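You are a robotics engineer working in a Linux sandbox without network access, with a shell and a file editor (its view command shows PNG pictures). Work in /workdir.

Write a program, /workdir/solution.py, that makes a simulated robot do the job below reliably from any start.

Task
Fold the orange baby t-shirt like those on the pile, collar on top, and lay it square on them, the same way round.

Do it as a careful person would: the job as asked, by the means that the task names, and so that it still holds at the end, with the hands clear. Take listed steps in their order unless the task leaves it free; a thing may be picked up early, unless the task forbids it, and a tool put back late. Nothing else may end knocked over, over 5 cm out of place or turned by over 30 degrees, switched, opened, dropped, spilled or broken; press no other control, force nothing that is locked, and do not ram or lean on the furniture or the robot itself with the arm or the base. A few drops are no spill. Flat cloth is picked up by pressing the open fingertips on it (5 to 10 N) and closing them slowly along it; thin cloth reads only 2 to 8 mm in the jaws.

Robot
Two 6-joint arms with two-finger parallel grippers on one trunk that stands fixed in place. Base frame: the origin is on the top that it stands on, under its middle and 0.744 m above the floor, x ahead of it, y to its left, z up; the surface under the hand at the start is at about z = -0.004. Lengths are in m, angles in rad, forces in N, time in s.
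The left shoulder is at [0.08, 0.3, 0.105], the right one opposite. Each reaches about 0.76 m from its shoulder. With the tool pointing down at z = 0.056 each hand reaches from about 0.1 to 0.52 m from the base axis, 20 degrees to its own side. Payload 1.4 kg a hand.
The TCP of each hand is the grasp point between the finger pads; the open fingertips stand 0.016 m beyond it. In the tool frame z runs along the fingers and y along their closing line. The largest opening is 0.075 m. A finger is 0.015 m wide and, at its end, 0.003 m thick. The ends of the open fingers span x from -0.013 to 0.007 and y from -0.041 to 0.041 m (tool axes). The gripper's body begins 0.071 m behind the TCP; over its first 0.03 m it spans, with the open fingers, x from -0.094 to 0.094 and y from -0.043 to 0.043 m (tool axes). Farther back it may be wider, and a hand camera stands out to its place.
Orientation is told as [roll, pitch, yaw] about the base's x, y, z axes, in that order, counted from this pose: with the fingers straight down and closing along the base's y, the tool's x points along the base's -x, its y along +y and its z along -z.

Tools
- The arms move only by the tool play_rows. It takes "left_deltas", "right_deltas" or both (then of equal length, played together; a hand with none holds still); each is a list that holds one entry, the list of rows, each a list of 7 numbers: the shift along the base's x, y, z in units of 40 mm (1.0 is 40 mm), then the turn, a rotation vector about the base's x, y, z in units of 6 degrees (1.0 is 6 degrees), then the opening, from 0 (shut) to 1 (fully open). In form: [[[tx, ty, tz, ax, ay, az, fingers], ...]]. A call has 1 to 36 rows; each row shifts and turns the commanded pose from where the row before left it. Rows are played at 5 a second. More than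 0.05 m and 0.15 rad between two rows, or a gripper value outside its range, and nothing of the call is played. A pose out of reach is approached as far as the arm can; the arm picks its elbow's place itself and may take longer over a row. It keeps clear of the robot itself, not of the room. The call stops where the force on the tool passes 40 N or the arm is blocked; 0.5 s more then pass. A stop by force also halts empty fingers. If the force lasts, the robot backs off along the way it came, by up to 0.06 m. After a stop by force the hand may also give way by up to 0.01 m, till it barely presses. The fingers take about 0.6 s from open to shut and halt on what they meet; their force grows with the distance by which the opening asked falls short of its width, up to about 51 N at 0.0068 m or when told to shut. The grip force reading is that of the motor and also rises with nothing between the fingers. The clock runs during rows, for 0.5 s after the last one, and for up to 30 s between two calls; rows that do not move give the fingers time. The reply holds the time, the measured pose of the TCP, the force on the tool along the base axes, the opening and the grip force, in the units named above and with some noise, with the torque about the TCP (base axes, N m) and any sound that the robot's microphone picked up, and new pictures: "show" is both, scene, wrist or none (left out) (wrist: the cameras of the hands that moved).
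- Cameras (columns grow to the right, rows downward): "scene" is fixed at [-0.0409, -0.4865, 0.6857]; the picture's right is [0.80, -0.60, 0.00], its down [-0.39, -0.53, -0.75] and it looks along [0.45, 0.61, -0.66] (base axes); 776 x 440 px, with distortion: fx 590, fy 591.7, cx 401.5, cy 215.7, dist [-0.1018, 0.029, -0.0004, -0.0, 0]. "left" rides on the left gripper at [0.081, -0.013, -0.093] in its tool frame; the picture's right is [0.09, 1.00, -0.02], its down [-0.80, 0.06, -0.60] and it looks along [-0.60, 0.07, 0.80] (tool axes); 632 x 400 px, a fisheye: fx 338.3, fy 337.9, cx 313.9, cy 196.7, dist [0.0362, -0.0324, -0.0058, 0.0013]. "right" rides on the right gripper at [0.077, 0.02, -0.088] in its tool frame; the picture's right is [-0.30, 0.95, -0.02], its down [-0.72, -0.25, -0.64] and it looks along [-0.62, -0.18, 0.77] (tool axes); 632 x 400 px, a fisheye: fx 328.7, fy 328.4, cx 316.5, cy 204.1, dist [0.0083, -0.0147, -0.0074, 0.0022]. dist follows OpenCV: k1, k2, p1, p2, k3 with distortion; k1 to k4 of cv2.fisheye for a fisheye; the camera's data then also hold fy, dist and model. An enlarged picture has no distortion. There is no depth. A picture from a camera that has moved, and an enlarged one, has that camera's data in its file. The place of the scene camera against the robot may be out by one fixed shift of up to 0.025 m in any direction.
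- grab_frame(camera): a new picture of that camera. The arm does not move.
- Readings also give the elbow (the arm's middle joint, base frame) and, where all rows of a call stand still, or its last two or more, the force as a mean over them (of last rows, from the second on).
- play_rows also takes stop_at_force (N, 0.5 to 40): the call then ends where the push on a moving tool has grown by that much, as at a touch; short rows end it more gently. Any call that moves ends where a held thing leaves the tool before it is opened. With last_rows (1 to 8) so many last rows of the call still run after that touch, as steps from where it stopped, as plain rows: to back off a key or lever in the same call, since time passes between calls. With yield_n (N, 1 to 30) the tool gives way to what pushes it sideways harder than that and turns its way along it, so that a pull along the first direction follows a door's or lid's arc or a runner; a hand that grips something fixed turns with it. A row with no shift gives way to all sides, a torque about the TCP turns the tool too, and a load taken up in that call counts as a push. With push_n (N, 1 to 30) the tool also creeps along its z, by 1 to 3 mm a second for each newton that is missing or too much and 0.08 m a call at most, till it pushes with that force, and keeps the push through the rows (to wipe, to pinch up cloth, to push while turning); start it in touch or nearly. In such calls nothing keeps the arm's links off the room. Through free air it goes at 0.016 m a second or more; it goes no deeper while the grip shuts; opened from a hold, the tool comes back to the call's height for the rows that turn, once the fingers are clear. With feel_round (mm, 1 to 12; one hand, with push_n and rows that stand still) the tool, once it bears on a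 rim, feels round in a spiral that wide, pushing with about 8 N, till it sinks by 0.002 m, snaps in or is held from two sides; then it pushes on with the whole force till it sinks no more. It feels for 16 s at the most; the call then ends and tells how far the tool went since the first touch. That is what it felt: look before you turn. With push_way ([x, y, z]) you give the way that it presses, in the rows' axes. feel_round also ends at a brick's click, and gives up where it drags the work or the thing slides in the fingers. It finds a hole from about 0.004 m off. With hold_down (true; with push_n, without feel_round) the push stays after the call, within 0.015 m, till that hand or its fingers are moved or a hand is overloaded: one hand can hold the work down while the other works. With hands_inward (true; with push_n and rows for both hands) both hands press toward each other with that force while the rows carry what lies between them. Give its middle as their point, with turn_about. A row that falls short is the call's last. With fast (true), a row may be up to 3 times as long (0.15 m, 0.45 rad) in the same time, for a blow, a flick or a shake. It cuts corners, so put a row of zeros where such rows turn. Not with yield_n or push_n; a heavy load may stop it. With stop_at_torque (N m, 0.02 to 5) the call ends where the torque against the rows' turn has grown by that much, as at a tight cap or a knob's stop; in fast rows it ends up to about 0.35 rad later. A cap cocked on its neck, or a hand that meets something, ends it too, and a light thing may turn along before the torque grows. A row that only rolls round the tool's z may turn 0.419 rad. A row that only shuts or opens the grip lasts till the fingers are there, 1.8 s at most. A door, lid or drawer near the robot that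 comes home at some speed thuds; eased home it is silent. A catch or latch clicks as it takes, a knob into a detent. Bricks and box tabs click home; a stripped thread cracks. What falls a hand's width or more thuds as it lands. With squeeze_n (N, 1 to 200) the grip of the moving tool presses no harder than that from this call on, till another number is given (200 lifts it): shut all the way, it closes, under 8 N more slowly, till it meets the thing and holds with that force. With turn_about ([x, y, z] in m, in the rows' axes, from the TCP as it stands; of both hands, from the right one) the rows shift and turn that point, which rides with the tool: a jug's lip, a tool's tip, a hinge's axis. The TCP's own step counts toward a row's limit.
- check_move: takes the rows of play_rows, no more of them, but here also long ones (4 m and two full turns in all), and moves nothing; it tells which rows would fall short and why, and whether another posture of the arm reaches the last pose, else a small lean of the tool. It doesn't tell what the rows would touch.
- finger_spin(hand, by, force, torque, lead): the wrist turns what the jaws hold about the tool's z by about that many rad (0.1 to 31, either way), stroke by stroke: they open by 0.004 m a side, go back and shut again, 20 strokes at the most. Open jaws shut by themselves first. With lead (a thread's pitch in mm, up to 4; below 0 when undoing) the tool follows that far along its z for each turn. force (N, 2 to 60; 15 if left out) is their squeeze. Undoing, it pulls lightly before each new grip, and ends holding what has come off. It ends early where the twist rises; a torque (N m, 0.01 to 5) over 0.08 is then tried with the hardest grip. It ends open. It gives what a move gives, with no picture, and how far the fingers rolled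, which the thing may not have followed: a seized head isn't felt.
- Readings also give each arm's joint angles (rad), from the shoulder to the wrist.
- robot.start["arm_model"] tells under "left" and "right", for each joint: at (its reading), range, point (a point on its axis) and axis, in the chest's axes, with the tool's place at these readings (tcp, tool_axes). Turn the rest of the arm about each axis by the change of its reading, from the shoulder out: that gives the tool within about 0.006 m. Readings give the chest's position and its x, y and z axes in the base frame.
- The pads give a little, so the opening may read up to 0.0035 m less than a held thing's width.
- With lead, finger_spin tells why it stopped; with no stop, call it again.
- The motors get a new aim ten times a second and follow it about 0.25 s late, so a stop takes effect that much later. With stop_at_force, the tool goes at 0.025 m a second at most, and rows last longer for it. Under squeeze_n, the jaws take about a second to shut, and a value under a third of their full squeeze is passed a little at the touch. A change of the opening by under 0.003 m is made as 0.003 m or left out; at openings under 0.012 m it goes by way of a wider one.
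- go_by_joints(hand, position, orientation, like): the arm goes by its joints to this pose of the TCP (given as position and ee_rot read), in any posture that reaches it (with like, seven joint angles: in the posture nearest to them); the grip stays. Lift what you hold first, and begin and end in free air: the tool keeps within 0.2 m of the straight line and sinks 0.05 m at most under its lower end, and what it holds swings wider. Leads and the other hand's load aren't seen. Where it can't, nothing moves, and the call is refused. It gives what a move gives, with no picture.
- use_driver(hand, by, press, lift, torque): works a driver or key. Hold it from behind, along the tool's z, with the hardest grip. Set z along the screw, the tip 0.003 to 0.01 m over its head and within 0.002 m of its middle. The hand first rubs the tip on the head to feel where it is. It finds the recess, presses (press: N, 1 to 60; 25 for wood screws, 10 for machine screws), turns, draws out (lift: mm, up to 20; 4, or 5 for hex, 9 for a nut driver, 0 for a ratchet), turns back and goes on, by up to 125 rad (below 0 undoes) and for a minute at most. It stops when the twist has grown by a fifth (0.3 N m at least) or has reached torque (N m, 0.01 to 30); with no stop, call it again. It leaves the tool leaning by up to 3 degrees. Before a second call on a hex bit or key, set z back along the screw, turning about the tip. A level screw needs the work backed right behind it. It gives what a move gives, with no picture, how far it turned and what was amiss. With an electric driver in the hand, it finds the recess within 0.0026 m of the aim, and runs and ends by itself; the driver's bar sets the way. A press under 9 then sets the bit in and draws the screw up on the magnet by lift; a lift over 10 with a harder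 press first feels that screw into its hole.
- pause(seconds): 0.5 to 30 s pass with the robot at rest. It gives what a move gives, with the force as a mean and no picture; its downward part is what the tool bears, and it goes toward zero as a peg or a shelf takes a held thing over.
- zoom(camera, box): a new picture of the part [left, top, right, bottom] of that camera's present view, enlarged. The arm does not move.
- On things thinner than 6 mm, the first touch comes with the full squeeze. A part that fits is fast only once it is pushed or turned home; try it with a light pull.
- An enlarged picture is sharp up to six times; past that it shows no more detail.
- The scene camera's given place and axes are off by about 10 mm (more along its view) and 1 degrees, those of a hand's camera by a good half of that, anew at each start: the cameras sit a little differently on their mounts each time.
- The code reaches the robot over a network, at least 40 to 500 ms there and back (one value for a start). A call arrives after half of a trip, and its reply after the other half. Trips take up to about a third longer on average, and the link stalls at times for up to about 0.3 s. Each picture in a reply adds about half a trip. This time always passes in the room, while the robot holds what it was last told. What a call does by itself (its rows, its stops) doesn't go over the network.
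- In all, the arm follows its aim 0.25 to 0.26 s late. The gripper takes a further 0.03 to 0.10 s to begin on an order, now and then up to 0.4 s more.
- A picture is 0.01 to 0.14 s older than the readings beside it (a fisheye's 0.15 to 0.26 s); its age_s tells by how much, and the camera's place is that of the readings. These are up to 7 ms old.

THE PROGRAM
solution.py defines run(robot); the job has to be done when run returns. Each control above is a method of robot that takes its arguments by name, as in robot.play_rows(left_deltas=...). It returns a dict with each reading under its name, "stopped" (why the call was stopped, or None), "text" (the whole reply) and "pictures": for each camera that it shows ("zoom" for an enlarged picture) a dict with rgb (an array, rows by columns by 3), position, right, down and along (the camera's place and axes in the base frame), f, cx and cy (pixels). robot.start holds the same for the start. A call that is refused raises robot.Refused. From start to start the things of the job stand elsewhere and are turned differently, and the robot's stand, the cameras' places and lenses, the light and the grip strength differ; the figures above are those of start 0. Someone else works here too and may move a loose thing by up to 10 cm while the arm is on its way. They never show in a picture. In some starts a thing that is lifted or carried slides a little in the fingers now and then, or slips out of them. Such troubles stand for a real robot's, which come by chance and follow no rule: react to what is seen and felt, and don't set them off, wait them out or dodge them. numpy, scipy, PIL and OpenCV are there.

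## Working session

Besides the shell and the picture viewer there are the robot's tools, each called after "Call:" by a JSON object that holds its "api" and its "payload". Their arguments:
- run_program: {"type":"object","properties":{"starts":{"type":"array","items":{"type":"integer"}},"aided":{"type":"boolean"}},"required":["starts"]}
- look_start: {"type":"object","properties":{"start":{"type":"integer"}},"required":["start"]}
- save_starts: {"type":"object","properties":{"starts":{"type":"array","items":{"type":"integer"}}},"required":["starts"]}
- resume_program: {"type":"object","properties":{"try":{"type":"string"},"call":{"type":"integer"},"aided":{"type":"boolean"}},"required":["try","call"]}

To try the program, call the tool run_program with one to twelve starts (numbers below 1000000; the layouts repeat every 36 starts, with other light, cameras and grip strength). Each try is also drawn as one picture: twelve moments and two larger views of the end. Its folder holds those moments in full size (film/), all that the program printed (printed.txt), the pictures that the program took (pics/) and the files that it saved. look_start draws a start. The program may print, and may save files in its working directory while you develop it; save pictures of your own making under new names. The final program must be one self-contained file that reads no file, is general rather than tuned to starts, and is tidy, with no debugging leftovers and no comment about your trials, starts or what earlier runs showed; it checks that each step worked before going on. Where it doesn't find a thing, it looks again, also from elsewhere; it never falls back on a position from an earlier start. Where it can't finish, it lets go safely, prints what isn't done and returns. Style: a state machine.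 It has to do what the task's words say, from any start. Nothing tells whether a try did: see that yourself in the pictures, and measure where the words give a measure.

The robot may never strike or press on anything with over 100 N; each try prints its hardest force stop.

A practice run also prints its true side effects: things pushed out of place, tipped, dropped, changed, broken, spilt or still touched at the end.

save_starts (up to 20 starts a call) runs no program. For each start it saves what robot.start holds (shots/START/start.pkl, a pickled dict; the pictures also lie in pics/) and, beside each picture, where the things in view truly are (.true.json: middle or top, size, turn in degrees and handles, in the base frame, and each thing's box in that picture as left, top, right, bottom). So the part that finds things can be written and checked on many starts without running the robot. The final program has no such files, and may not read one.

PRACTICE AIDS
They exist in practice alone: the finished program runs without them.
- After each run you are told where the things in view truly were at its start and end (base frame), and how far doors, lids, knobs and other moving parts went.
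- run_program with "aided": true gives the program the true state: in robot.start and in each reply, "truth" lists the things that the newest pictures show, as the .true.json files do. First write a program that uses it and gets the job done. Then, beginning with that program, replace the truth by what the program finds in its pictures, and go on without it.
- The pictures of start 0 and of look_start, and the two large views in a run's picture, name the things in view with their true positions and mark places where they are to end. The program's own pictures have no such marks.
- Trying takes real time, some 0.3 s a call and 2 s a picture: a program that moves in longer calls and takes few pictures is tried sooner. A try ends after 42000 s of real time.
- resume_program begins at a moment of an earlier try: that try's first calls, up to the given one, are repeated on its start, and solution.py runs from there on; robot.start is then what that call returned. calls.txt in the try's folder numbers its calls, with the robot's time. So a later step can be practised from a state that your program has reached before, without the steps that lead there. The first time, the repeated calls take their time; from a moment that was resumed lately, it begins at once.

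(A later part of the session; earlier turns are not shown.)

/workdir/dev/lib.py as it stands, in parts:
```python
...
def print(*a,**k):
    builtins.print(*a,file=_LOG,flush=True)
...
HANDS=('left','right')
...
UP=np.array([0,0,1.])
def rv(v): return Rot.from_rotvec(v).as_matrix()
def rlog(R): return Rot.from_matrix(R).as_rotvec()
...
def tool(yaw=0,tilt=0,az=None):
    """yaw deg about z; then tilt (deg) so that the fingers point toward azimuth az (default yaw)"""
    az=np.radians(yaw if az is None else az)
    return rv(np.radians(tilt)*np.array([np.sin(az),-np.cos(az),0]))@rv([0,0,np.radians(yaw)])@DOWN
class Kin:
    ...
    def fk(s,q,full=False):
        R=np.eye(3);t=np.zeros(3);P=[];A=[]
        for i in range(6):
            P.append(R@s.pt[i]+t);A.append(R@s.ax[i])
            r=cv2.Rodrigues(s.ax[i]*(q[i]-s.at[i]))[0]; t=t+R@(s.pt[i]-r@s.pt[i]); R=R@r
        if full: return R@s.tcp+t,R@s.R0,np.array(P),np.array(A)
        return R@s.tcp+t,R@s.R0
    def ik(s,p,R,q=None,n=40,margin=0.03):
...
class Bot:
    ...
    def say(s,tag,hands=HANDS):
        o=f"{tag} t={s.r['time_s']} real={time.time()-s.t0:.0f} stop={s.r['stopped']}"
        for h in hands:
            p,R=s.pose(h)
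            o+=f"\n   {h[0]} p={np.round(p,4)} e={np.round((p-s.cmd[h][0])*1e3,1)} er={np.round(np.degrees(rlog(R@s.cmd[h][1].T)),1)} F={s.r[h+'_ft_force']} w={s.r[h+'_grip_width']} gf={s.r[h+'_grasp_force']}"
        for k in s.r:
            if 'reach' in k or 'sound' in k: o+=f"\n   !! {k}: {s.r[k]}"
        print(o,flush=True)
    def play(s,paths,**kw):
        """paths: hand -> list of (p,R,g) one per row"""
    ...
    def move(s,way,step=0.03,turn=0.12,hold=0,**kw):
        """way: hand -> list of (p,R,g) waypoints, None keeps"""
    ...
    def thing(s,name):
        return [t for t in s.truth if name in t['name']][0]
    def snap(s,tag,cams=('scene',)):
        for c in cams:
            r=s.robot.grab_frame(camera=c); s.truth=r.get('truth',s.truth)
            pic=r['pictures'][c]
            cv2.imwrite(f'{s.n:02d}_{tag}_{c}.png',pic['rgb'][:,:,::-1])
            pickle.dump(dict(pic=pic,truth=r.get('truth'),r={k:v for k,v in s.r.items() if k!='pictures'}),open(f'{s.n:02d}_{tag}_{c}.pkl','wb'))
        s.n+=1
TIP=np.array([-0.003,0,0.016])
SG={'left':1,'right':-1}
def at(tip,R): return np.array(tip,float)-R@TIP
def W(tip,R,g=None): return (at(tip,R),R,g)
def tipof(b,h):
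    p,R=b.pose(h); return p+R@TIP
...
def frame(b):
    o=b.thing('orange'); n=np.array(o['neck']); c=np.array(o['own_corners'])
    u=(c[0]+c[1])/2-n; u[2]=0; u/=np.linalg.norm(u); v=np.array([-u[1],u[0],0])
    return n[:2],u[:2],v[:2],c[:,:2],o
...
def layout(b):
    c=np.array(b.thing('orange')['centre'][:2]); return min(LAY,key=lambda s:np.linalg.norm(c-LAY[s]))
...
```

```bash
cd /workdir; cat dev/cam.py dev/seg.py dev/pnp.py dev/mont.py dev/tv.py; cat dev/e4.py; ls runs | head -50
```

```text
import numpy as np, cv2
class Cam:
    def __init__(s,pic):
        s.p=np.array(pic['position'],float)
        u,_,vt=np.linalg.svd(np.array([pic['right'],pic['down'],pic['along']],float).T); s.R=u@vt
        s.f=np.array([pic['f'],pic.get('fy',pic['f'])]); s.c=np.array([pic['cx'],pic['cy']])
        s.k=np.array(pic.get('dist',np.zeros(5)),float); s.fish=pic.get('model')=='fisheye'
        s.rgb=pic['rgb']
    def project(s,P):
        X=(np.asarray(P,float)-s.p)@s.R; k=s.k
        if s.fish:
            r=np.hypot(X[...,0],X[...,1])+1e-12; t=np.arctan2(r,X[...,2]); t2=np.minimum(t,1.3)**2
            m=X[...,:2]*(t*(1+t2*(k[0]+t2*(k[1]+t2*(k[2]+t2*k[3]))))/r)[...,None]
        else:
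            z=np.maximum(X[...,2],1e-3); x,y=X[...,0]/z,X[...,1]/z; r2=np.minimum(x*x+y*y,1.5)
            d=1+r2*(k[0]+r2*(k[1]+r2*k[4]))
            m=np.stack([x*d+2*k[2]*x*y+k[3]*(r2+2*x*x),y*d+k[2]*(r2+2*y*y)+2*k[3]*x*y],-1)
        return m*s.f+s.c
    def rays(s,px):
        px=np.asarray(px,float).reshape(-1,1,2); K=np.array([[s.f[0],0,s.c[0]],[0,s.f[1],s.c[1]],[0,0,1]])
        m=(cv2.fisheye.undistortPoints(px,K,s.k[:4]) if s.fish else cv2.undistortPoints(px,K,s.k)).reshape(-1,2)
        d=np.c_[m,np.ones(len(m))]; return (d/np.linalg.norm(d,axis=1)[:,None])@s.R.T
    def hit(s,px,z):
        d=s.rays(px); return s.p+d*((z-s.p[2])/d[:,2])[:,None]
def topview(cam,z,x0=-0.05,x1=0.75,y0=-0.45,y1=0.75,res=0.002):
    xs=np.arange(x1,x0,-res); ys=np.arange(y1,y0,-res)
    X,Y=np.meshgrid(xs,ys,indexing='ij')
    uv=cam.project(np.stack([X,Y,np.full_like(X,z)],-1)).astype(np.float32)
    im=cv2.remap(cam.rgb,uv[...,0],uv[...,1],cv2.INTER_LINEAR)
    return im[:,:,::-1].copy(),(lambda p:(int(round((y1-p[1])/res)),int(round((x1-p[0])/res))))
import numpy as np, cv2
def classes(rgb):
    im=cv2.GaussianBlur(rgb.astype(np.float32),(0,0),0.8)+3
    s=im.sum(2); mx=im.max(2); sat=(mx-im.min(2))/mx
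    g=(sat<0.22)&(s>np.percentile(s,55))
    wb=np.median(im[g],axis=0) if g.sum()>200 else np.ones(3)*150
    n=im/wb; lr=np.log(n[...,0]/n[...,2]); lg=np.log(n[...,0]/n[...,1]); lum=n.mean(2)
    orange=(lr>0.55)&(lg>0.25)&(lg<0.85*lr)&(lum>0.15)
    pale=(abs(lr)<0.3)&(lum>0.55)
    return orange,pale,lr,lg,lum
def edges(rgb):
    o,p,*_=classes(rgb)
    o=cv2.morphologyEx(o.astype(np.uint8),cv2.MORPH_OPEN,np.ones((3,3)))
    n,lab,st,_=cv2.connectedComponentsWithStats(o)
    if n<2: return np.zeros((0,2)),o
    o=np.isin(lab,[i for i in range(1,n) if st[i,4]>400]).astype(np.uint8)
    cs,_=cv2.findContours(o,cv2.RETR_LIST,cv2.CHAIN_APPROX_NONE)
    P=np.vstack([c[:,0] for c in cs if len(c)>40]) if cs else np.zeros((0,2),int)
    near=cv2.dilate(p.astype(np.uint8),np.ones((7,7)))
    h,w=o.shape
    ok=(near[P[:,1],P[:,0]]>0)&(P[:,0]>3)&(P[:,1]>3)&(P[:,0]<w-4)&(P[:,1]<h-4)
    return P[ok].astype(float),o
import sys,pickle,glob,itertools,warnings; sys.path.insert(0,'dev'); warnings.simplefilter('ignore')
from seg import *; from cam import *; from kin import *
np.set_printoptions(precision=1,suppress=True,linewidth=170)
T0=np.array([.343,.135, .125,.131, .142,.168, .073,.209, .027,.128, -.004,.052, -.012,.044, 0.001, .115,.037,.0147])
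def segs(T):
    h=T[:14].reshape(-1,2); poly=np.vstack([h,[[T[14],0]],h[::-1]*[1,-1]])
    a=np.arange(10)*np.pi/5; r=np.where(np.arange(10)%2,T[17],T[16]); star=np.c_[T[15]-r*np.cos(a),r*np.sin(a)]
    A=np.vstack([poly,star]); B=np.vstack([np.roll(poly,-1,0),np.roll(star,-1,0)]); return A,B
def match(P,A,B):
    D=B-A; t=np.clip(((P[:,None]-A)*D).sum(2)/(D*D).sum(1),0,1); E=P[:,None]-A-t[...,None]*D
    d=np.hypot(E[...,0],E[...,1]); i=d.argmin(1); return i,d[np.arange(len(P)),i]
def line(P,A,B,i):
    D=(B-A)[i]; E=P-A[i]; return (E[:,0]*D[:,1]-E[:,1]*D[:,0])/np.hypot(*D.T)
V=[]
for f in sorted(glob.glob('runs/008_*/*_v_*.pkl')):
    d=pickle.load(open(f,'rb')); c=Cam(d['pic']); h='left' if 'left' in f else 'right'
    o=[t for t in d['truth'] if 'orange' in t['name']][0]; C=np.array(o['own_corners']); n=np.array(o['neck'])
    u=(C[0]+C[1])/2-n; u[2]=0; u/=np.linalg.norm(u); M=np.array([u[:2],[-u[1],u[0]]]); z=o['centre'][2]+0.001
    P,_=edges(c.rgb); P=P[::6]; r=c.rays(P); ok=r[:,2]<-0.3; r=r[ok]
    X=(c.p+r*((z-c.p[2])/r[:,2])[:,None])[:,:2]; r=r[match((X-n[:2])@M.T,*segs(T0))[1]<0.07]
    if len(r)<40: continue
    V.append(dict(f=f,h=h,c=c,r=r,n=n,M=M,z=z,x=np.zeros(6),tcp=np.array(d['r'][h+'_position']),R=rpy(d['r'][h+'_ee_rot']),q=np.array(d['r'][h+'_joint angles'])[[0,1,3,4,5,6]]))
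def pts(v,x):
    Rw=cv2.Rodrigues(v['R']@x[:3])[0]; p=v['tcp']+Rw@(v['c'].p-v['tcp'])+v['R']@x[3:]; r=v['r']@Rw.T
    t=(v['z']-p[2])/np.minimum(r[:,2],-0.1); return ((p+r*t[:,None])[:,:2]-v['n'][:2])@v['M'].T, 0.3*np.sqrt(abs(r[:,2]))/t
def fit(vs,x,prior,sd,scales,S):
    for sc in scales:
        I=[match(pts(v,x)[0],*S) for v in vs]
        def res(x):
            o=[]
            for v,(i,d) in zip(vs,I):
                P,w=pts(v,x); o.append(line(P,*S,i)*w)
            return np.concatenate(o)
        d=np.concatenate([d for i,d in I]); r=res(x); J=np.array([(res(x+1e-6*e)-r)/1e-6 for e in np.eye(len(x))]).T
        w=1/(1+(d/sc)**2)/max(sc,0.002)**2; H=J.T@(J*w[:,None])+np.diag(1/sd**2)
        x=x-np.linalg.solve(H,J.T@(w*r)+(x-prior)/sd**2)
    return x,np.median(d)*1e3,np.sqrt(np.diag(np.linalg.inv(H)))
T=T0.copy(); T[16:]=[.043,.017]
for it in range(4):
  S=segs(T); out=[]; P=[]
  for key,g in itertools.groupby(V,lambda v:(v['f'].split('/')[1],v['h'])):
    g=list(g)
    if it==0:
        best=None
        for x0 in ([0,0,0],[.06,0,0],[-.06,0,0],[0,.06,0],[0,-.06,0]):
            x0=np.r_[x0,np.cross(x0,[0,0,.15])]
            c=fit(g,x0,np.zeros(6),np.array([.1]*3+[.01]*3),[.03]*2+[.015]*4+[.008]*4+[.004]*3,S)
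            if best is None or c[1]<best[1]: best=c
        x,m,_=best
    else: x,m,_=fit(g,g[0]['c0'],np.zeros(6),np.array([.1]*3+[.01]*3),[.008]*3+[.004]*3,S)
    for v in g: v['c0']=x; v['x'],v['rms'],v['sd']=fit([v],x,x,np.array([.05]*3+[.01]*3),[.01]*4+[.005]*4+[.002]*4,S)
    g=[v for v in g if v['rms']<1.2 and v['sd'][3:].max()<0.006]
    if not g: continue
    X=np.array([v['x'] for v in g]); P+=[pts(v,v['x'])[0] for v in g]
    if it==3: print(key,len(g),'const',np.degrees(x[:3]),x[3:]*1e3,'med %.1f'%m,'| rot',np.degrees(X[:,:3].mean(0)),'+-',np.degrees(X[:,:3].std(0)),'tcp',X[:,3:].mean(0)*1e3,'+-',X[:,3:].std(0)*1e3)
    out.append((key,[{k:v[k] for k in('f','h','x','tcp','R','q','sd','rms')} for v in g]))
  P=np.vstack(P); sd=np.full(len(T),0.01); sd[[0,1,6,7]]=1e-6
  for sc in (.004,.002,.002):
    i,d=match(P,*segs(T)); r=line(P,*segs(T),i); J=np.array([(line(P,*segs(T+1e-6*e),i)-r)/1e-6 for e in np.eye(len(T))]).T
    w=1/(1+(d/sc)**2)/sc**2; T=T-np.linalg.solve(J.T@(J*w[:,None])+np.diag(1/sd**2),J.T@(w*r)+(T-T0)/sd**2)
  print(T*1e3)
pickle.dump(out,open('dev/pnp.pkl','wb'))
import sys,cv2,numpy as np,glob
# mont.py out cols width files...
out,cols,w=sys.argv[1],int(sys.argv[2]),int(sys.argv[3])
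ims=[]
for f in sys.argv[4:]:
    im=cv2.imread(f); s=w/im.shape[1]; im=cv2.resize(im,(w,int(im.shape[0]*s)),interpolation=cv2.INTER_AREA)
    cv2.putText(im,f.split('/')[-1][:-4],(4,14),0,0.5,(0,255,255),1); ims.append(im)
h=max(i.shape[0] for i in ims)
ims=[np.pad(i,((0,h-i.shape[0]),(0,0),(0,0))) for i in ims]
while len(ims)%cols: ims.append(np.zeros_like(ims[0]))
cv2.imwrite(out,np.vstack([np.hstack(ims[i:i+cols]) for i in range(0,len(ims),cols)]))
import sys,pickle; sys.path.insert(0,'/workdir/dev')
from cam import *
ims=[]
for f in sys.argv[1:]:
    d=pickle.load(open(f,'rb')); c=Cam(d['pic'])
    o=[t for t in (d['truth'] or []) if 'orange' in t['name']]
    im,px=topview(c,0.002,0,0.7,-0.35,0.55,0.0018)
    for x in np.arange(0,0.7,0.1):
        for y in np.arange(-0.3,0.55,0.1): cv2.circle(im,px((x,y)),1,(255,255,0),-1)
    if o:
        for p in o[0]['own_corners']+[o[0]['neck']]: cv2.circle(im,px(p),3,(255,0,255),1)
    cv2.putText(im,f.split('/')[-1][:-4],(4,14),0,0.5,(0,255,255),1); ims.append(im)
while len(ims)%3: ims.append(ims[0]*0)
cv2.imwrite('/workdir/dev/m.png',np.vstack([np.hstack(ims[i:i+3]) for i in range(0,len(ims),3)]))
def run(robot):
    b=Bot(robot)
    n,u,v,c,o=frame(b); zt=o['centre'][2]-0.002; star=n+0.12*u
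    b.snap('start',('scene',))
    rng=np.random.default_rng(1)
    # press tests on the bare table, right hand
    h='right'
    for xy,yaw,t in [((0.25,-0.42),0,0),((0.45,-0.36),0,15),((0.36,-0.40),-60,20)]:
        R=tool(yaw,t)
        b.move({h:[W([*xy,0.06],R,0.5),W([*xy,0.012],R)]},hold=2)
        for d in (0.005,0.015,0.025,0.035,0.015):
            b.move({h:[W([*xy,zt-d],R)]},hold=2); b.say('d%.3f'%d,[h])
        b.move({h:[W([*xy,0.08],R)]})
    for h in HANDS[::-1]:
        s=SG[h]; k=0
        b.move({h:[W([0.3,0.28*s,0.14],tool(0,10),1)]})
        while k<16:
            yaw=rng.uniform(-75,30)*s; tilt=rng.uniform(0,35); z=rng.uniform(0.05,0.2)
            R=tool(yaw,tilt,-s*rng.uniform(10,70))
            cam=R@np.array([0.08,0,-0.09]); d=R@np.array([-0.38,0,0.92])
            if d[2]>-0.4: continue
            p=np.r_[star+rng.uniform(-0.05,0.05,2),0]-d*(z+cam[2])/-d[2]-cam
            if p[0]<0.14 or p[0]+cam[0]<0.1 or b.kin[h].ik(p,R,margin=0.1)[1]>1e-3 or abs(p[1]-0.3*s)+abs(p[0]-0.06)<0.16 or p[1]>0.18 and z<0.12: continue
            if b.move({h:[(p,R,1)]},hold=2):
                b.snap('v',(h,)); k+=1
            else:
                k+=1
        b.move({h:[W([0.3,0.1*s,0.15],tool(0,20),1),W([0.3,0.3*s,0.15],tool(0,15),1)]})
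    pickle.dump(dict(log=b.log,start={k:v for k,v in robot.start.items() if k!='pictures'}),open('log.pkl','wb'))
002_start1
004_start0
005_start7
006_start19
006_start34
007_start0
007_start10
007_start13
007_start14
007_start18
007_start23
007_start30
007_start32
007_start35
007_start4
007_start5
007_start6
008_start10
008_start17
008_start34
008_start4
008_start5
008_start6
```

View /workdir/start0/pics/000_scene.png

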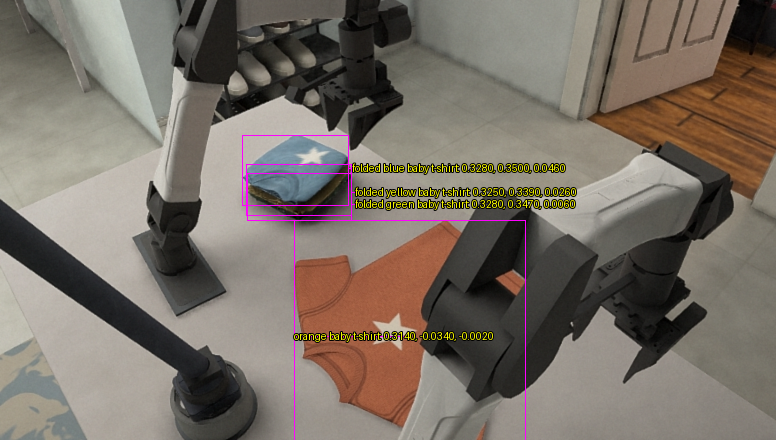

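Call:
{"api": "look_start", "payload": {"start": 34}}

```text
time_s: 0.0
left_position: [0.3972, 0.293, 0.1043]
left_ee_rot: [-0.012, 0.012, 0.003]
left_ft_force: [0.2, 0.4, 1.1]
left_moment: [0.0, -0.01, 0.02]
left_grip_width: 0.0749
left_grasp_force: 0.0
left_joint angles: [0.012, 0.438, 0.0, 1.374, 1.342, 1.559, 0.017]
left_elbow: [0.192, 0.2981, 0.344]
right_position: [0.398, -0.294, 0.1204]
right_ee_rot: [0.014, 0.021, -0.007]
right_ft_force: [0.3, -0.1, -0.7]
right_moment: [0.0, -0.01, -0.03]
right_grip_width: 0.0749
right_grasp_force: 0.0
right_joint angles: [0.009, 0.452, 0.0, 1.29, 1.419, 1.557, 0.016]
right_elbow: [0.195, -0.299, 0.342]
chest position: [0.0001, -0.0001, 0.1052]
chest axes: [[1.0, 0.0, 0.0], [0.0, 1.0, 0.0], [0.0, 0.0, 1.0]]
pictures: runs/009_start34/pics/000_scene.png, runs/009_start34/pics/000_right.png, runs/009_start34/pics/000_left.png
```

```bash
cd /workdir; cat shots/34/pics/*scene*.true.json | head -120; ls shots/34/pics
```

```text
{"time_s": 0.0, "things": [{"name": "orange baby t-shirt", "centre": [0.332, -0.011, -0.001], "corners": [[0.221, 0.187, 0.0], [0.267, -0.228, 0.0], [0.527, -0.125, -0.001], [0.498, 0.143, 0.001]], "top_z": 0.006, "own_corners": [[0.527, -0.125, -0.001], [0.498, 0.143, 0.001], [0.221, 0.187, 0.0], [0.267, -0.228, 0.0]], "lies_open": 1.0, "neck": [0.172, -0.029, -0.001], "box": [149, 254, 455, 447]}, {"name": "folded blue baby t-shirt", "centre": [0.32, 0.349, 0.047], "size": [0.163, 0.178, 0.02], "yaw": 110.0, "tilt": 0, "foot_top_z": [0.037, 0.057], "box": [466, 211, 553, 286]}, {"name": "folded yellow baby t-shirt", "centre": [0.318, 0.339, 0.027], "size": [0.163, 0.178, 0.02], "yaw": 111.0, "tilt": 0, "foot_top_z": [0.015, 0.039], "box": [461, 248, 518, 305]}, {"name": "folded green baby t-shirt", "centre":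 [0.321, 0.347, 0.007], "size": [0.163, 0.178, 0.02], "yaw": 109.0, "tilt": 0, "foot_top_z": [-0.005, 0.019], "box": [466, 272, 529, 320]}]}000_left.json
000_left.png
000_left.true.json
000_right.json
000_right.png
000_right.true.json
000_scene.json
000_scene.png
000_scene.true.json
```

```bash
cd /workdir; python dev/mont.py dev/m.png 2 700 runs/009_start34/pics/000_scene.png runs/009_start34/pics/000_left.png shots/19/pics/000_left.png shots/5/pics/000_left.png; ls runs/007_start5 runs/006_start34
```

```text
runs/006_start34:
00_hem_press_left.pkl
00_hem_press_left.png
00_hem_press_right.pkl
00_hem_press_right.png
01_hem_shut_left.pkl
01_hem_shut_left.png
01_hem_shut_right.pkl
01_hem_shut_right.png
02_high_scene.pkl
02_high_scene.png
03_laid_left.pkl
03_laid_left.png
03_laid_scene.pkl
03_laid_scene.png
04_free_left.pkl
04_free_left.png
04_free_right.pkl
04_free_right.png
05_end_scene.pkl
05_end_scene.png
calls.txt
film
film.png
pics
printed.txt
solution.py

runs/007_start5:
00_lift_left.pkl
00_lift_left.png
00_lift_right.pkl
00_lift_right.png
calls.txt
film
film.png
pics
printed.txt
solution.py
```

View /workdir/dev/m.png

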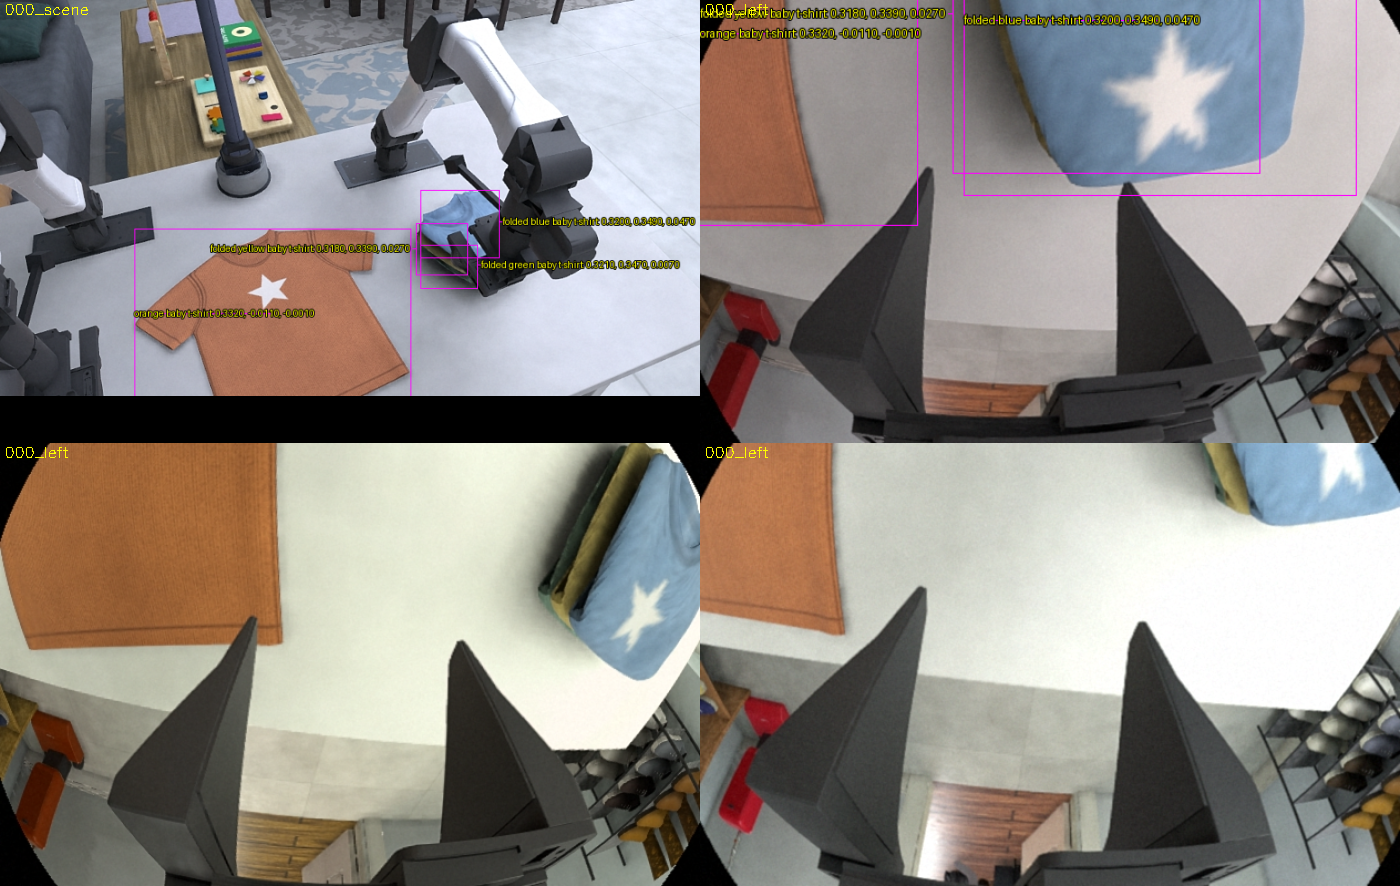

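View /workdir/runs/006_start34/film.png

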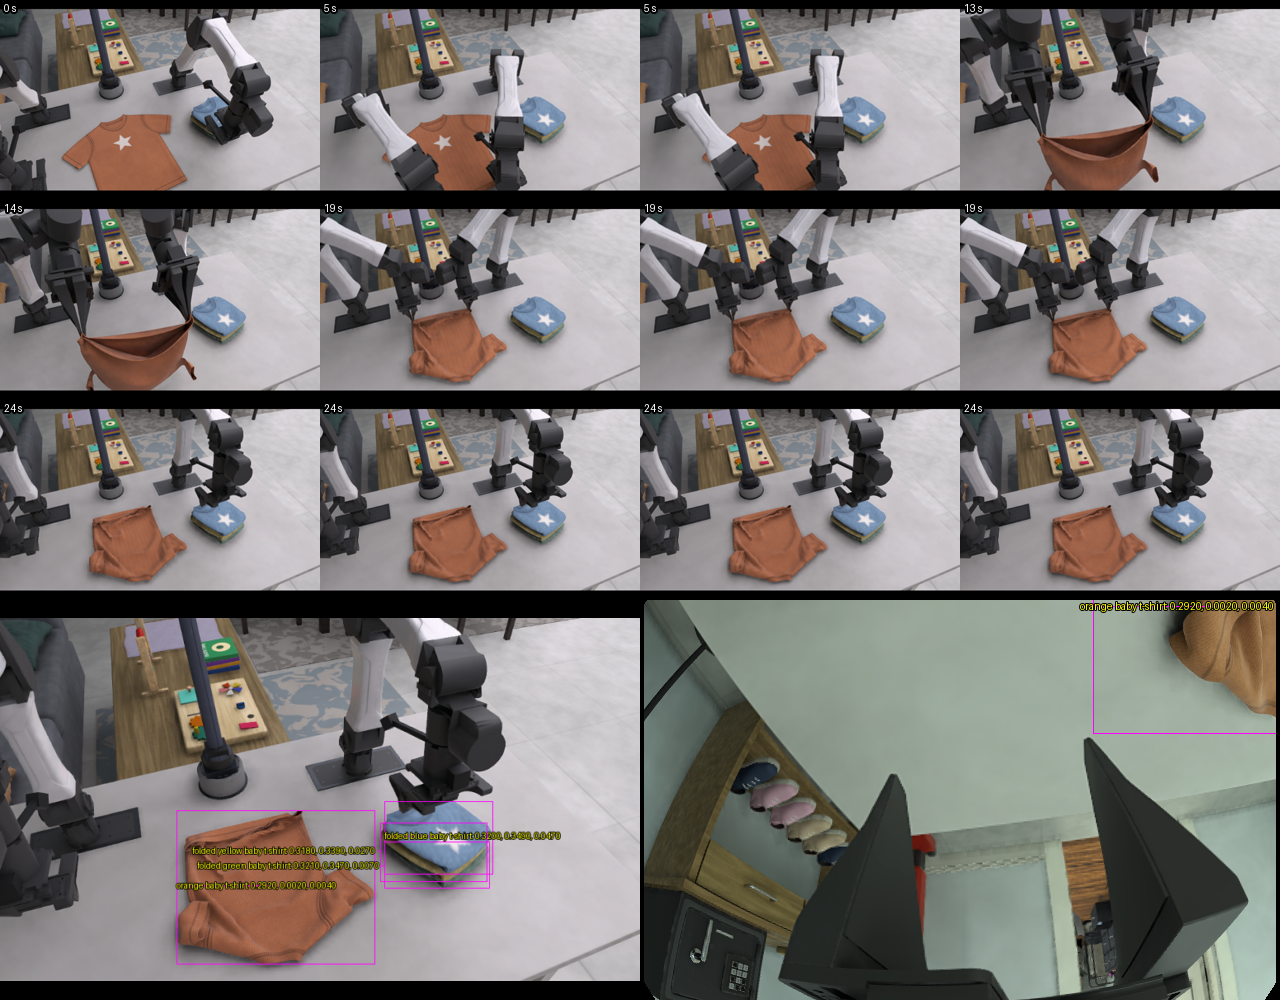

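```bash
cd /workdir; ls runs/006_start34/film; python - <<'E'
import json,glob,numpy as np
for s in range(36):
    T={}
    for f in glob.glob(f'shots/{s}/pics/*.true.json'):
        for t in json.load(open(f))['things']: T[t['name']]=t
    o=T.get('orange baby t-shirt'); p=T.get('folded blue baby t-shirt')
    n=np.array(o['neck']); c=np.array(o['own_corners']); u=(c[0]+c[1])/2-n
    print(s,'neck',n[:2],'ax %.0f'%np.degrees(np.arctan2(u[1],u[0])),'| pile',p and (p['centre'],p['yaw']-90, round(np.hypot(p['centre'][0]-.06,p['centre'][1]-.3),2), round(np.degrees(np.arctan2(p['centre'][1]-.3,p['centre'][0]-.06))),round(np.hypot(p['centre'][0]-.06,p['centre'][1]+.3),2)))
E
```

```text
00_0s.png
01_5s.png
02_5s.png
03_13s.png
04_14s.png
05_19s.png
06_19s.png
07_19s.png
08_24s.png
09_24s.png
10_24s.png
11_24s.png
0 neck [ 0.153 -0.041] ax 2 | pile ([0.328, 0.35, 0.046], 18.0, np.float64(0.27), 11, np.float64(0.7))
1 neck [0.164 0.082] ax -11 | pile ([0.359, 0.402, 0.044], -23.0, np.float64(0.32), 19, np.float64(0.76))
2 neck [0.155 0.086] ax 2 | pile ([0.418, 0.556, 0.041], 17.0, np.float64(0.44), 36, np.float64(0.93))
3 neck [0.121 0.095] ax 14 | pile ([0.287, 0.48, 0.042], -11.0, np.float64(0.29), 38, np.float64(0.81))
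4 neck [0.187 0.001] ax -2 | pile ([0.397, 0.419, 0.042], 15.0, np.float64(0.36), 19, np.float64(0.79))
5 neck [0.162 0.019] ax 0 | pile ([0.248, 0.405, 0.045], 32.0, np.float64(0.22), 29, np.float64(0.73))
6 neck [0.187 0.045] ax -6 | pile ([0.393, 0.396, 0.044], -12.0, np.float64(0.35), 16, np.float64(0.77))
7 neck [ 0.117 -0.051] ax 2 | pile ([0.312, 0.329, 0.049], 38.0, np.float64(0.25), 7, np.float64(0.68))
8 neck [0.211 0.16 ] ax -10 | pile ([0.473, 0.439, 0.044], -2.0, np.float64(0.44), 19, np.float64(0.85))
9 neck [0.2   0.141] ax -9 | pile ([0.33, 0.476, 0.047], 32.0, np.float64(0.32), 33, np.float64(0.82))
10 neck [0.161 0.087] ax -0 | pile ([0.473, 0.412, 0.04], -42.0, np.float64(0.43), 15, np.float64(0.82))
11 neck [0.212 0.114] ax -1 | pile ([0.328, 0.557, 0.043], -39.0, np.float64(0.37), 44, np.float64(0.9))
12 neck [ 0.131 -0.093] ax 2 | pile ([0.269, 0.312, 0.041], -26.0, np.float64(0.21), 3, np.float64(0.65))
13 neck [0.092 0.055] ax 2 | pile ([0.355, 0.361, 0.041], 21.0, np.float64(0.3), 12, np.float64(0.72))
14 neck [0.09  0.112] ax -11 | pile ([0.266, 0.434, 0.042], -9.0, np.float64(0.25), 33, np.float64(0.76))
15 neck [ 0.177 -0.059] ax 27 | pile ([0.257, 0.374, 0.047], -29.0, np.float64(0.21), 21, np.float64(0.7))
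16 neck [0.092 0.077] ax -20 | pile ([0.258, 0.385, 0.046], -40.0, np.float64(0.22), 23, np.float64(0.71))
17 neck [0.192 0.088] ax -2 | pile ([0.381, 0.434, 0.042], -7.0, np.float64(0.35), 23, np.float64(0.8))
18 neck [0.107 0.08 ] ax -9 | pile ([0.204, 0.494, 0.048], -33.0, np.float64(0.24), 53, np.float64(0.81))
19 neck [0.142 0.092] ax 5 | pile ([0.353, 0.526, 0.044], -20.0, np.float64(0.37), 38, np.float64(0.88))
20 neck [ 0.163 -0.081] ax 8 | pile ([0.281, 0.366, 0.04], 29.0, np.float64(0.23), 17, np.float64(0.7))
21 neck [0.135 0.06 ] ax -20 | pile ([0.246, 0.398, 0.046], 18.0, np.float64(0.21), 28, np.float64(0.72))
22 neck [ 0.1   -0.073] ax 15 | pile ([0.238, 0.324, 0.045], -13.0, np.float64(0.18), 8, np.float64(0.65))
23 neck [0.099 0.087] ax -9 | pile ([0.303, 0.398, 0.05], -4.0, np.float64(0.26), 22, np.float64(0.74))
24 neck [0.113 0.134] ax -26 | pile ([0.559, 0.287, 0.047], -74.0, np.float64(0.5), -1, np.float64(0.77))
25 neck [0.164 0.071] ax -18 | pile ([0.365, 0.418, 0.042], 0.0, np.float64(0.33), 21, np.float64(0.78))
26 neck [ 0.153 -0.016] ax 18 | pile ([0.251, 0.464, 0.046], -8.0, np.float64(0.25), 41, np.float64(0.79))
27 neck [0.211 0.068] ax 16 | pile ([0.331, 0.44, 0.048], 12.0, np.float64(0.31), 27, np.float64(0.79))
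28 neck [ 0.111 -0.04 ] ax 13 | pile ([0.404, 0.412, 0.047], 35.0, np.float64(0.36), 18, np.float64(0.79))
29 neck [0.196 0.122] ax 0 | pile ([0.44, 0.491, 0.044], 26.0, np.float64(0.43), 27, np.float64(0.88))
30 neck [0.13  0.084] ax 0 | pile ([0.303, 0.522, 0.042], 26.0, np.float64(0.33), 42, np.float64(0.86))
31 neck [0.124 0.155] ax 2 | pile ([0.289, 0.557, 0.049], -18.0, np.float64(0.34), 48, np.float64(0.89))
32 neck [0.136 0.033] ax -6 | pile ([0.339, 0.296, 0.042], -8.0, np.float64(0.28), -1, np.float64(0.66))
33 neck [0.228 0.078] ax 10 | pile ([0.392, 0.454, 0.045], -17.0, np.float64(0.37), 25, np.float64(0.82))
34 neck [ 0.172 -0.029] ax 6 | pile ([0.32, 0.349, 0.047], 20.0, np.float64(0.26), 11, np.float64(0.7))
35 neck [0.105 0.021] ax -6 | pile ([0.301, 0.403, 0.049], 5.0, np.float64(0.26), 23, np.float64(0.74))
```

```bash
cd /workdir; cat > dev/lib2.py <<'E'
import os
STIFF=np.array([80,80,70,10,10,10.])
J1={'left':np.array([0.06,0.3]),'right':np.array([0.06,-0.3])}
def ang(v): return np.degrees(np.arctan2(v[1],v[0]))
def azim(h,p): return ang(np.asarray(p)[:2]-J1[h])
def ok(b,h,tip,R,m=0.08,q=None): return b.kin[h].ik(at(tip,R),R,q,margin=m)[1]<1e-3
def lean(b,h,tip,yaw,lo=0):
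    for t in np.arange(lo,76,2.5):
        if ok(b,h,tip,tool(yaw,t,azim(h,tip))): return t
    print('no lean',h,tip,yaw); return 60
def pitch_for(b,h,tip,yaw):
    """tilt about the closing line only"""
    for t in [0,5,-5,10,-10,15,-15,20,-20,25,-25,30,-30,35,40,45,50]:
        R=tool(yaw,t)
        if all(ok(b,h,tip+[0,0,z],R,0.12) for z in(-0.02,0.04)): return R
    print('no pitch',h,tip,yaw); return tool(yaw,40)
def loaded(b,h,p,R,F):
    """commanded pose that leaves the TCP at p,R pressing with force F at the tips"""
    k=b.kin[h]; q,e=k.ik(p,R,b.q(h),margin=0); pp,RR,P,A=k.fk(q,True)
    p2,R2=k.fk(q+np.cross(A,pp+RR@TIP-P)@F/STIFF)
    return p+p2-pp,R2@RR.T@R
def pinch3(b,tg,Rs,op=0.55,F=8,nshut=5,tag='p',snap=False):
    """tg: hand -> xyz of the surface under the cloth"""
    b.move({h:[W(tg[h]+[0,0,0.05],Rs[h],op),W(tg[h]+[0,0,0.02],Rs[h],op)] for h in tg},step=0.04,turn=0.14,hold=1)
    err={h:np.r_[(tg[h]-tipof(b,h))[:2]*0.7,0] for h in tg}
    b.move({h:[W(tg[h]+err[h]+[0,0,0.003],Rs[h]),(*loaded(b,h,at(tg[h]+err[h],Rs[h]),Rs[h],-UP*F*0.7),None)] for h in tg},step=0.012,hold=1); b.say(tag+' touch',tg)
    z={h:tipof(b,h)[2] for h in tg}
    goal={h:loaded(b,h,at(np.r_[(tg[h]+err[h])[:2],z[h]],Rs[h]),Rs[h],-UP*F) for h in tg}
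    b.play({h:[(*goal[h],op)]*2+[(goal[h][0]+[0.0003*(i%2),0,0],goal[h][1],g) for i,g in enumerate(np.r_[np.linspace(op,0,nshut+1)[1:],0],1)] for h in tg})
    b.say(tag+' shut',tg); print('   tip-target',{h:np.round((tipof(b,h)-tg[h])*1e3,1) for h in tg})
    if snap: b.snap(tag+'_shut',tuple(tg))
    out={h:np.r_[tg[h][:2],z[h]] for h in tg}
    b.move({h:[W(out[h]+[0,0,0.008],Rs[h])] for h in tg},step=0.02)
    return out
def follow(b,tips,yaws,R0=None,R1=None,step=0.02,hold=0,grip=None,extra=None):
    """tips: hand -> polyline; yaws: hand -> (start,end); the lean follows the reach"""
    hs=list(tips); seg=np.max([np.linalg.norm(np.diff(tips[h],axis=0),axis=1) for h in hs],0); S=np.r_[0,np.cumsum(seg)]
    n=max(2,int(np.ceil(S[-1]/step))); ss=np.linspace(0,S[-1],n+1)[1:]; way={}
    for h in hs:
        P=np.array([np.interp(ss,S,np.array(tips[h])[:,i]) for i in range(3)]).T
        Y=np.interp(ss,[0,S[-1]],yaws[h]) if np.ndim(yaws[h]) else np.full(n,yaws[h])
        T=np.array([lean(b,h,p,y) for p,y in zip(P,Y)]); i=np.arange(n)
        T=np.max(T[None,:]-4*abs(i[:,None]-i[None,:]),1)
        Rs=[tool(y,t,azim(h,p)) for p,y,t in zip(P,Y,T)]
        d=rlog(b.cmd[h][1]@Rs[0].T); m=min(n,4)
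        Rs=[rv(d*max(0,1-(k+1)/m))@R for k,R in enumerate(Rs)]
        way[h]=[W(p,R,grip) for p,R in zip(P,Rs)]
    return b.move(way,step=0.049,turn=0.145,hold=hold)
def cmdtip(b,h): return b.cmd[h][0]+b.cmd[h][1]@TIP
def release(b,hs,op=0.3,away=None):
    b.play({h:[(b.cmd[h][0]+[0,0,0.0005*i],b.cmd[h][1],op) for i in(1,2,3)] for h in hs})
    b.move({h:[(b.cmd[h][0]+(away[h] if away else 0)+[0,0,0.05],None,None)] for h in hs},step=0.02)
def goto(b,goal,z=0.09):
    way={}
    for h,(tip,R) in goal.items():
        way[h]=[(at(tip,R),R,None)]
    b.move(way,step=0.045,turn=0.14)
def look(b,tag,c=(0.3,0.0)):
    b.move({h:[W([c[0]-0.1,c[1]+0.14*SG[h],0.135],tool(-15*SG[h],12,azim(h,[c[0]-0.1,c[1]+0.14*SG[h]])),1)] for h in HANDS},step=0.045,turn=0.14,hold=1)
    b.snap(tag,('left','right','scene'))
    o=b.thing('orange'); print(tag,{k:o[k] for k in o if k not in('name','box')})
def local(b,n,u):
    o=b.thing('orange'); M=np.array([u,[-u[1],u[0]]]); P=np.array(o['own_corners']+[o['neck']])
    return np.round(np.c_[(P[:,:2]-n)@M.T,P[:,2]]*1e3).astype(int).tolist()
E
cat > dev/e5.py <<'E'
def run(robot):
    b=Bot(robot); L=layout(b); print(os.getcwd(),L)
    n,u,v,c,o=frame(b); zt=o['centre'][2]-0.002; yaw=ang(u)
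    X=lambda s,t,z=0: np.r_[n+s*u+t*v,zt+z]
    V={34:'tuck',0:'tuck2',4:'tuck3',28:'tuck', 5:'Z',32:'Z2',26:'Z',  7:'P1',6:'P1',25:'P1', 35:'tuck2',20:'Z2'}[L]
    def grab(sg,tag,far=None):
        far=far or ('left' if sg>0 else 'right'); near='left' if far=='right' else 'right'
        S={near:0.024,far:0.328}
        tg={h:X(S[h],sg*0.08) for h in S}; Rs={h:pitch_for(b,h,tg[h],yaw) for h in S}
        goto(b,{h:(tg[h]+[0,0,0.06],Rs[h]) for h in S})
        pinch3(b,tg,Rs,tag=tag)
        S[far]+=0.004; S[near]-=0.004
        return S
    def path(S,pts,**k): return follow(b,{h:[cmdtip(b,h)]+[X(S[h],t,z) for t,z in pts] for h in S},{h:yaw for h in S},**k)
    def home():
        b.move({h:[W([0.28,0.2*SG[h],0.1],tool(0,10),0.55)] for h in HANDS},step=0.045,turn=0.14)
    if V.startswith('tuck'):
        for sg in (-1,1):
            S=grab(sg,'s%d'%sg)
            path(S,[(sg*-0.04,0.145)],hold=2); b.say('top'); b.snap('top')
            pts={'tuck':[(0.08,0.015)],'tuck2':[(0.02,0.06),(0.05,0.025),(0.085,0.015)],'tuck3':[(0.06,0.03),(0.10 if sg<0 else 0.085,0.015)]}[V]
            path(S,[(sg*t,z) for t,z in pts]); b.say('down'); b.snap('down')
            release(b,HANDS); home(); look(b,'fold',n+0.17*u); print(local(b,n,u))
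            if V=='tuck3' and sg<0: n=n-0.02*v
    else:
        sg=1 if n[1]<0.01 else -1
        S=grab(sg,'s')
        if V.startswith('Z'):
            t0=-n[1]
            path(S,[(sg*0.03,0.15),(t0+sg*0.04,0.31)],hold=2); b.say('top'); b.snap('top')
            path(S,[(t0+sg*0.04,0.285),(t0-sg*0.085,0.155)]); b.say('mid'); b.snap('mid')
            path(S,[(t0+sg*0.08,0.015)] if V=='Z' else [(t0-sg*0.04,0.125),(t0+sg*0.04,0.04),(t0+sg*0.08,0.015)]); b.say('down'); b.snap('down')
        else:
            t0=-n[1]
            path(S,[(sg*0.06,0.15),(t0+sg*0.13,0.31)],hold=2); b.say('top'); b.snap('top')
            path(S,[(t0+sg*0.12,0.28),(t0-sg*0.02,0.15)]); b.say('mid'); b.snap('mid')
            path(S,[(t0-sg*0.16,0.015)]); b.say('down'); b.snap('down')
        release(b,HANDS); home(); look(b,'fold',(n[0]+0.17,0)); print(local(b,n,u))
E
cat dev/lib.py dev/lib2.py dev/e5.py > solution.py
cat > dev/mock.py <<'E'
"""kinematic stand-in for the robot: checks a program for errors and reach"""
import sys,pickle,json,glob,os,numpy as np,warnings; warnings.simplefilter('ignore')
from scipy.spatial.transform import Rotation as Rot
src=open('/workdir/solution.py').read()
os.makedirs('/tmp/mock',exist_ok=True); os.chdir('/tmp/mock')
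class Robot:
    class Refused(Exception): pass
    def __init__(s,k,G):
        s.start=pickle.load(open(f'/workdir/shots/{k}/start.pkl','rb')); T={}
        for f in glob.glob(f'/workdir/shots/{k}/pics/*.true.json'):
            for t in json.load(open(f))['things']: T[t['name']]=t
        s.start['truth']=list(T.values()); s.r=dict(s.start); s.G=G; s.r['stopped']=None; s.rows=0
        s.kin={h:G['Kin'](s.r['arm_model'][h],np.array(s.r['chest position'])) for h in('left','right')}
        s.c={h:[np.array(s.r[h+'_position']),G['rpy'](s.r[h+'_ee_rot'])] for h in s.kin}
    def play_rows(s,**k):
        s.r=dict(s.r)
        for h in s.kin:
            if h+'_deltas' not in k: continue
            rows=k[h+'_deltas'][0]; assert 1<=len(rows)<=36
            q=np.array(s.r[h+'_joint angles'])[[0,1,3,4,5,6]]
            for r in rows:
                r=np.array(r); assert np.linalg.norm(r[:3])*.04<=.05 and np.linalg.norm(r[3:6])*np.radians(6)<=.15 and 0<=r[6]<=1,r
                s.c[h]=[s.c[h][0]+r[:3]*.04,Rot.from_rotvec(r[3:6]*np.radians(6)).as_matrix()@s.c[h][1]]
                q,e=s.kin[h].ik(*s.c[h],q,margin=0)
            p,R=s.c[h]; p=p.copy(); p[2]=max(p[2],0.012)
            s.r[h+'_position']=p.tolist(); s.r[h+'_ee_rot']=Rot.from_matrix(R@s.G['DOWN'].T).as_euler('xyz').tolist(); s.r[h+'_joint angles']=np.insert(q,2,0).tolist(); s.r[h+'_grip_width']=max(r[6]*.075,.003)
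        s.r['time_s']=round(s.r['time_s']+len(rows)*.2+.5,1); return s.r
    def grab_frame(s,camera): return dict(pictures=s.start['pictures'],truth=s.start['truth'])
    def pause(s,seconds): return s.r
for k in sys.argv[1:]:
    if os.path.exists('log.txt'): os.remove('log.txt')
    G={}; exec(compile(src,'solution.py','exec'),G); r=Robot(int(k),G); G['run'](r)
    print(k,r.r['time_s'],''.join([l for l in open('log.txt') if '??' in l or l.startswith('no ')][:6]))
E
time python dev/mock.py 34 0 4 28 5 32 26 7 6 25 35 20
```

```text
34 37.4    ?? unreachable right 6 [0.492 0.008 0.114] 0.006 [0.58 1.18 0.03 1.53 1.56 0.47]
   ?? unreachable right 0 [0.49  0.029 0.14 ] 0.508 [0.6  2.06 0.03 1.54 1.53 0.48]
   ?? unreachable right 0 [ 0.505 -0.073  0.045] 0.385 [0.44 2.06 0.03 1.54 1.56 0.32]
   ?? unreachable right 0 [ 0.477 -0.089  0.083] 0.407 [0.44 2.06 0.03 1.54 1.57 0.33]
   ?? unreachable right 0 [ 0.261 -0.184  0.127] 0.445 [0.46 2.06 0.03 1.54 1.61 0.37]
   ?? unreachable right 0 [ 0.227 -0.119  0.137] 0.452 [0.68 2.06 0.03 1.54 1.53 0.41]

0 37.6    ?? unreachable right 1 [ 0.485 -0.112  0.062] 0.023 [0.38 1.1  0.39 1.54 1.57 0.34]
   ?? unreachable left 1 [0.477 0.059 0.062] 0.026 [0.48 1.16 0.27 1.54 1.57 0.52]

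4 37.4    ?? unreachable right 9 [ 0.507 -0.089  0.067] 0.012 [0.43 1.15 0.25 1.54 1.65 0.45]
   ?? unreachable right 1 [ 0.511 -0.11   0.057] 0.008 [0.36 1.16 0.29 1.54 1.57 0.39]
   ?? unreachable left 1 [0.515 0.057 0.057] 0.003 [0.45 1.18 0.24 1.49 1.56 0.42]

28 37.0    ?? unreachable right 1 [ 0.449 -0.047  0.063] 0.025 [0.55 1.11 0.37 1.54 1.57 0.33]

5 23.2    ?? unreachable right 0 [ 0.49  -0.078  0.044] 0.006 [0.44 1.16 0.33 1.54 1.57 0.43]

32 23.0 
26 23.0 
7 23.8    ?? unreachable left 5 [ 0.443 -0.089  0.083] 0.052 [0.73 1.32 0.03 1.54 1.55 0.77]
   ?? unreachable left 0 [ 0.445 -0.144  0.047] 0.003 [0.79 1.24 0.24 1.22 1.55 0.83]

6 23.8    ?? unreachable right 5 [0.514 0.064 0.076] 0.068 [0.62 1.36 0.03 1.41 1.54 0.73]
   ?? unreachable right 0 [0.52  0.119 0.04 ] 0.003 [0.68 1.27 0.24 1.05 1.54 0.8 ]

25 23.4    ?? unreachable right 0 [0.501 0.048 0.04 ] 0.004 [0.6  1.21 0.29 1.32 1.55 0.93]

35 37.6    ?? unreachable left 2 [0.441 0.074 0.082] 0.03 [0.5  1.   0.51 1.54 1.57 0.4 ]

20 23.2 
real	0m29.926s
user	0m29.813s
sys	0m0.156s
```

```bash
cd /workdir; python - <<'E'
import pickle,numpy as np
np.set_printoptions(precision=4,suppress=True,linewidth=150)
for s in (0,34):
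  d=pickle.load(open(f'shots/{s}/start.pkl','rb'))
  for h in ('left','right'):
    m=d['arm_model'][h]
    for k in m: print(h,k,np.array(m[k]).tolist())
print(d.keys())
E
```

```text
left at [0.01204, 0.44314, 0.0, 1.27461, 1.43641, 1.55666, 0.01676]
left range [[-2.58309, 3.01942], [-1.53589, 2.05949], [0.0, 0.0], [0.03491, 3.05433], [-1.53589, 1.53589], [0.03491, 3.10669], [-2.05949, 2.05949]]
left point [[0.06, 0.3, -0.0409], [0.08, 0.2997, 0.0], [0.08, 0.2997, 0.0], [0.1932, 0.2984, 0.2385], [0.4443, 0.2953, 0.262], [0.4829, 0.2949, 0.1875], [0.443, 0.2949, 0.1527]]
left axis [[0.0, 0.0, -1.0], [0.0121, 0.9999, 0.0], [0.0, 0.0, 0.0], [0.0121, 0.9999, 0.0], [0.0121, 0.9999, 0.0], [0.9999, -0.0121, -0.0125], [0.0127, 0.014, 0.9998]]
left slides [False, False, False, False, False, False, False]
left tcp [0.3973, 0.2928, 0.0223]
left tool_axes [[-0.9999, -0.0046, 0.0127], [-0.0048, 0.9999, -0.0139], [-0.0127, -0.014, -0.9998]]
right at [0.00977, 0.44768, 0.0, 1.27479, 1.44112, 1.55387, 0.01815]
right range [[-2.58309, 3.01942], [-1.53589, 2.05949], [0.0, 0.0], [0.03491, 3.05433], [-1.53589, 1.53589], [0.03491, 3.10669], [-2.05949, 2.05949]]
right point [[0.06, -0.3, -0.0409], [0.08, -0.2998, 0.0], [0.08, -0.2998, 0.0], [0.1943, -0.2987, 0.238], [0.4455, -0.2962, 0.2603], [0.4834, -0.2958, 0.1855], [0.4431, -0.2956, 0.1511]]
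right axis [[0.0, 0.0, 1.0], [-0.0098, 1.0, 0.0], [0.0, 0.0, 0.0], [-0.0098, 1.0, 0.0], [-0.0098, 1.0, 0.0], [-0.9997, -0.0098, 0.0219], [-0.0221, 0.0166, -0.9996]]
right slides [False, False, False, False, False, False, False]
right tcp [0.3962, -0.2931, 0.0211]
right tool_axes [[-0.9997, 0.0083, 0.0222], [0.0087, 0.9998, 0.0164], [-0.0221, 0.0166, -0.9996]]
left at [0.01274, 0.43773, 0.0, 1.3734, 1.34251, 1.55875, 0.01693]
left range [[-2.58309, 3.01942], [-1.53589, 2.05949], [0.0, 0.0], [0.03491, 3.05433], [-1.53589, 1.53589], [0.03491, 3.10669], [-2.05949, 2.05949]]
left point [[0.06, 0.3, -0.0409], [0.08, 0.2997, 0.0], [0.08, 0.2997, 0.0], [0.1919, 0.2983, 0.2391], [0.4441, 0.2951, 0.2391], [0.4827, 0.2946, 0.1646], [0.4428, 0.2947, 0.1298]]
left axis [[0.0, 0.0, -1.0], [0.0127, 0.9999, 0.0], [0.0, 0.0, 0.0], [0.0127, 0.9999, 0.0], [0.0127, 0.9999, 0.0], [0.9998, -0.0127, -0.012], [0.0122, 0.0118, 0.9999]]
left slides [False, False, False, False, False, False, False]
left tcp [0.3972, 0.293, -0.0006]
left tool_axes [[-0.9999, -0.0042, 0.0122], [-0.0043, 0.9999, -0.0118], [-0.0122, -0.0118, -0.9999]]
right at [0.00908, 0.45274, 0.0, 1.2898, 1.41965, 1.55683, 0.01606]
right range [[-2.58309, 3.01942], [-1.53589, 2.05949], [0.0, 0.0], [0.03491, 3.05433], [-1.53589, 1.53589], [0.03491, 3.10669], [-2.05949, 2.05949]]
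right point [[0.06, -0.3, -0.0409], [0.08, -0.2998, 0.0], [0.08, -0.2998, 0.0], [0.1955, -0.2987, 0.2374], [0.4471, -0.2964, 0.2547], [0.4851, -0.2961, 0.1799], [0.4449, -0.296, 0.1454]]
right axis [[0.0, 0.0, 1.0], [-0.0091, 1.0, 0.0], [0.0, 0.0, 0.0], [-0.0091, 1.0, 0.0], [-0.0091, 1.0, 0.0], [-0.9997, -0.0091, 0.0206], [-0.0208, 0.0137, -0.9997]]
right slides [False, False, False, False, False, False, False]
right tcp [0.3981, -0.2939, 0.0154]
right tool_axes [[-0.9998, 0.0069, 0.0209], [0.0072, 0.9999, 0.0136], [-0.0208, 0.0137, -0.9997]]
dict_keys(['stopped', 'text', 'time_s', 'left_position', 'left_ee_rot', 'left_ft_force', 'left_moment', 'left_grip_width', 'left_grasp_force', 'left_joint angles', 'left_elbow', 'right_position', 'right_ee_rot', 'right_ft_force', 'right_moment', 'right_grip_width', 'right_grasp_force', 'right_joint angles', 'right_elbow', 'chest position', 'chest axes', 'pictures', 'arm_model'])
```

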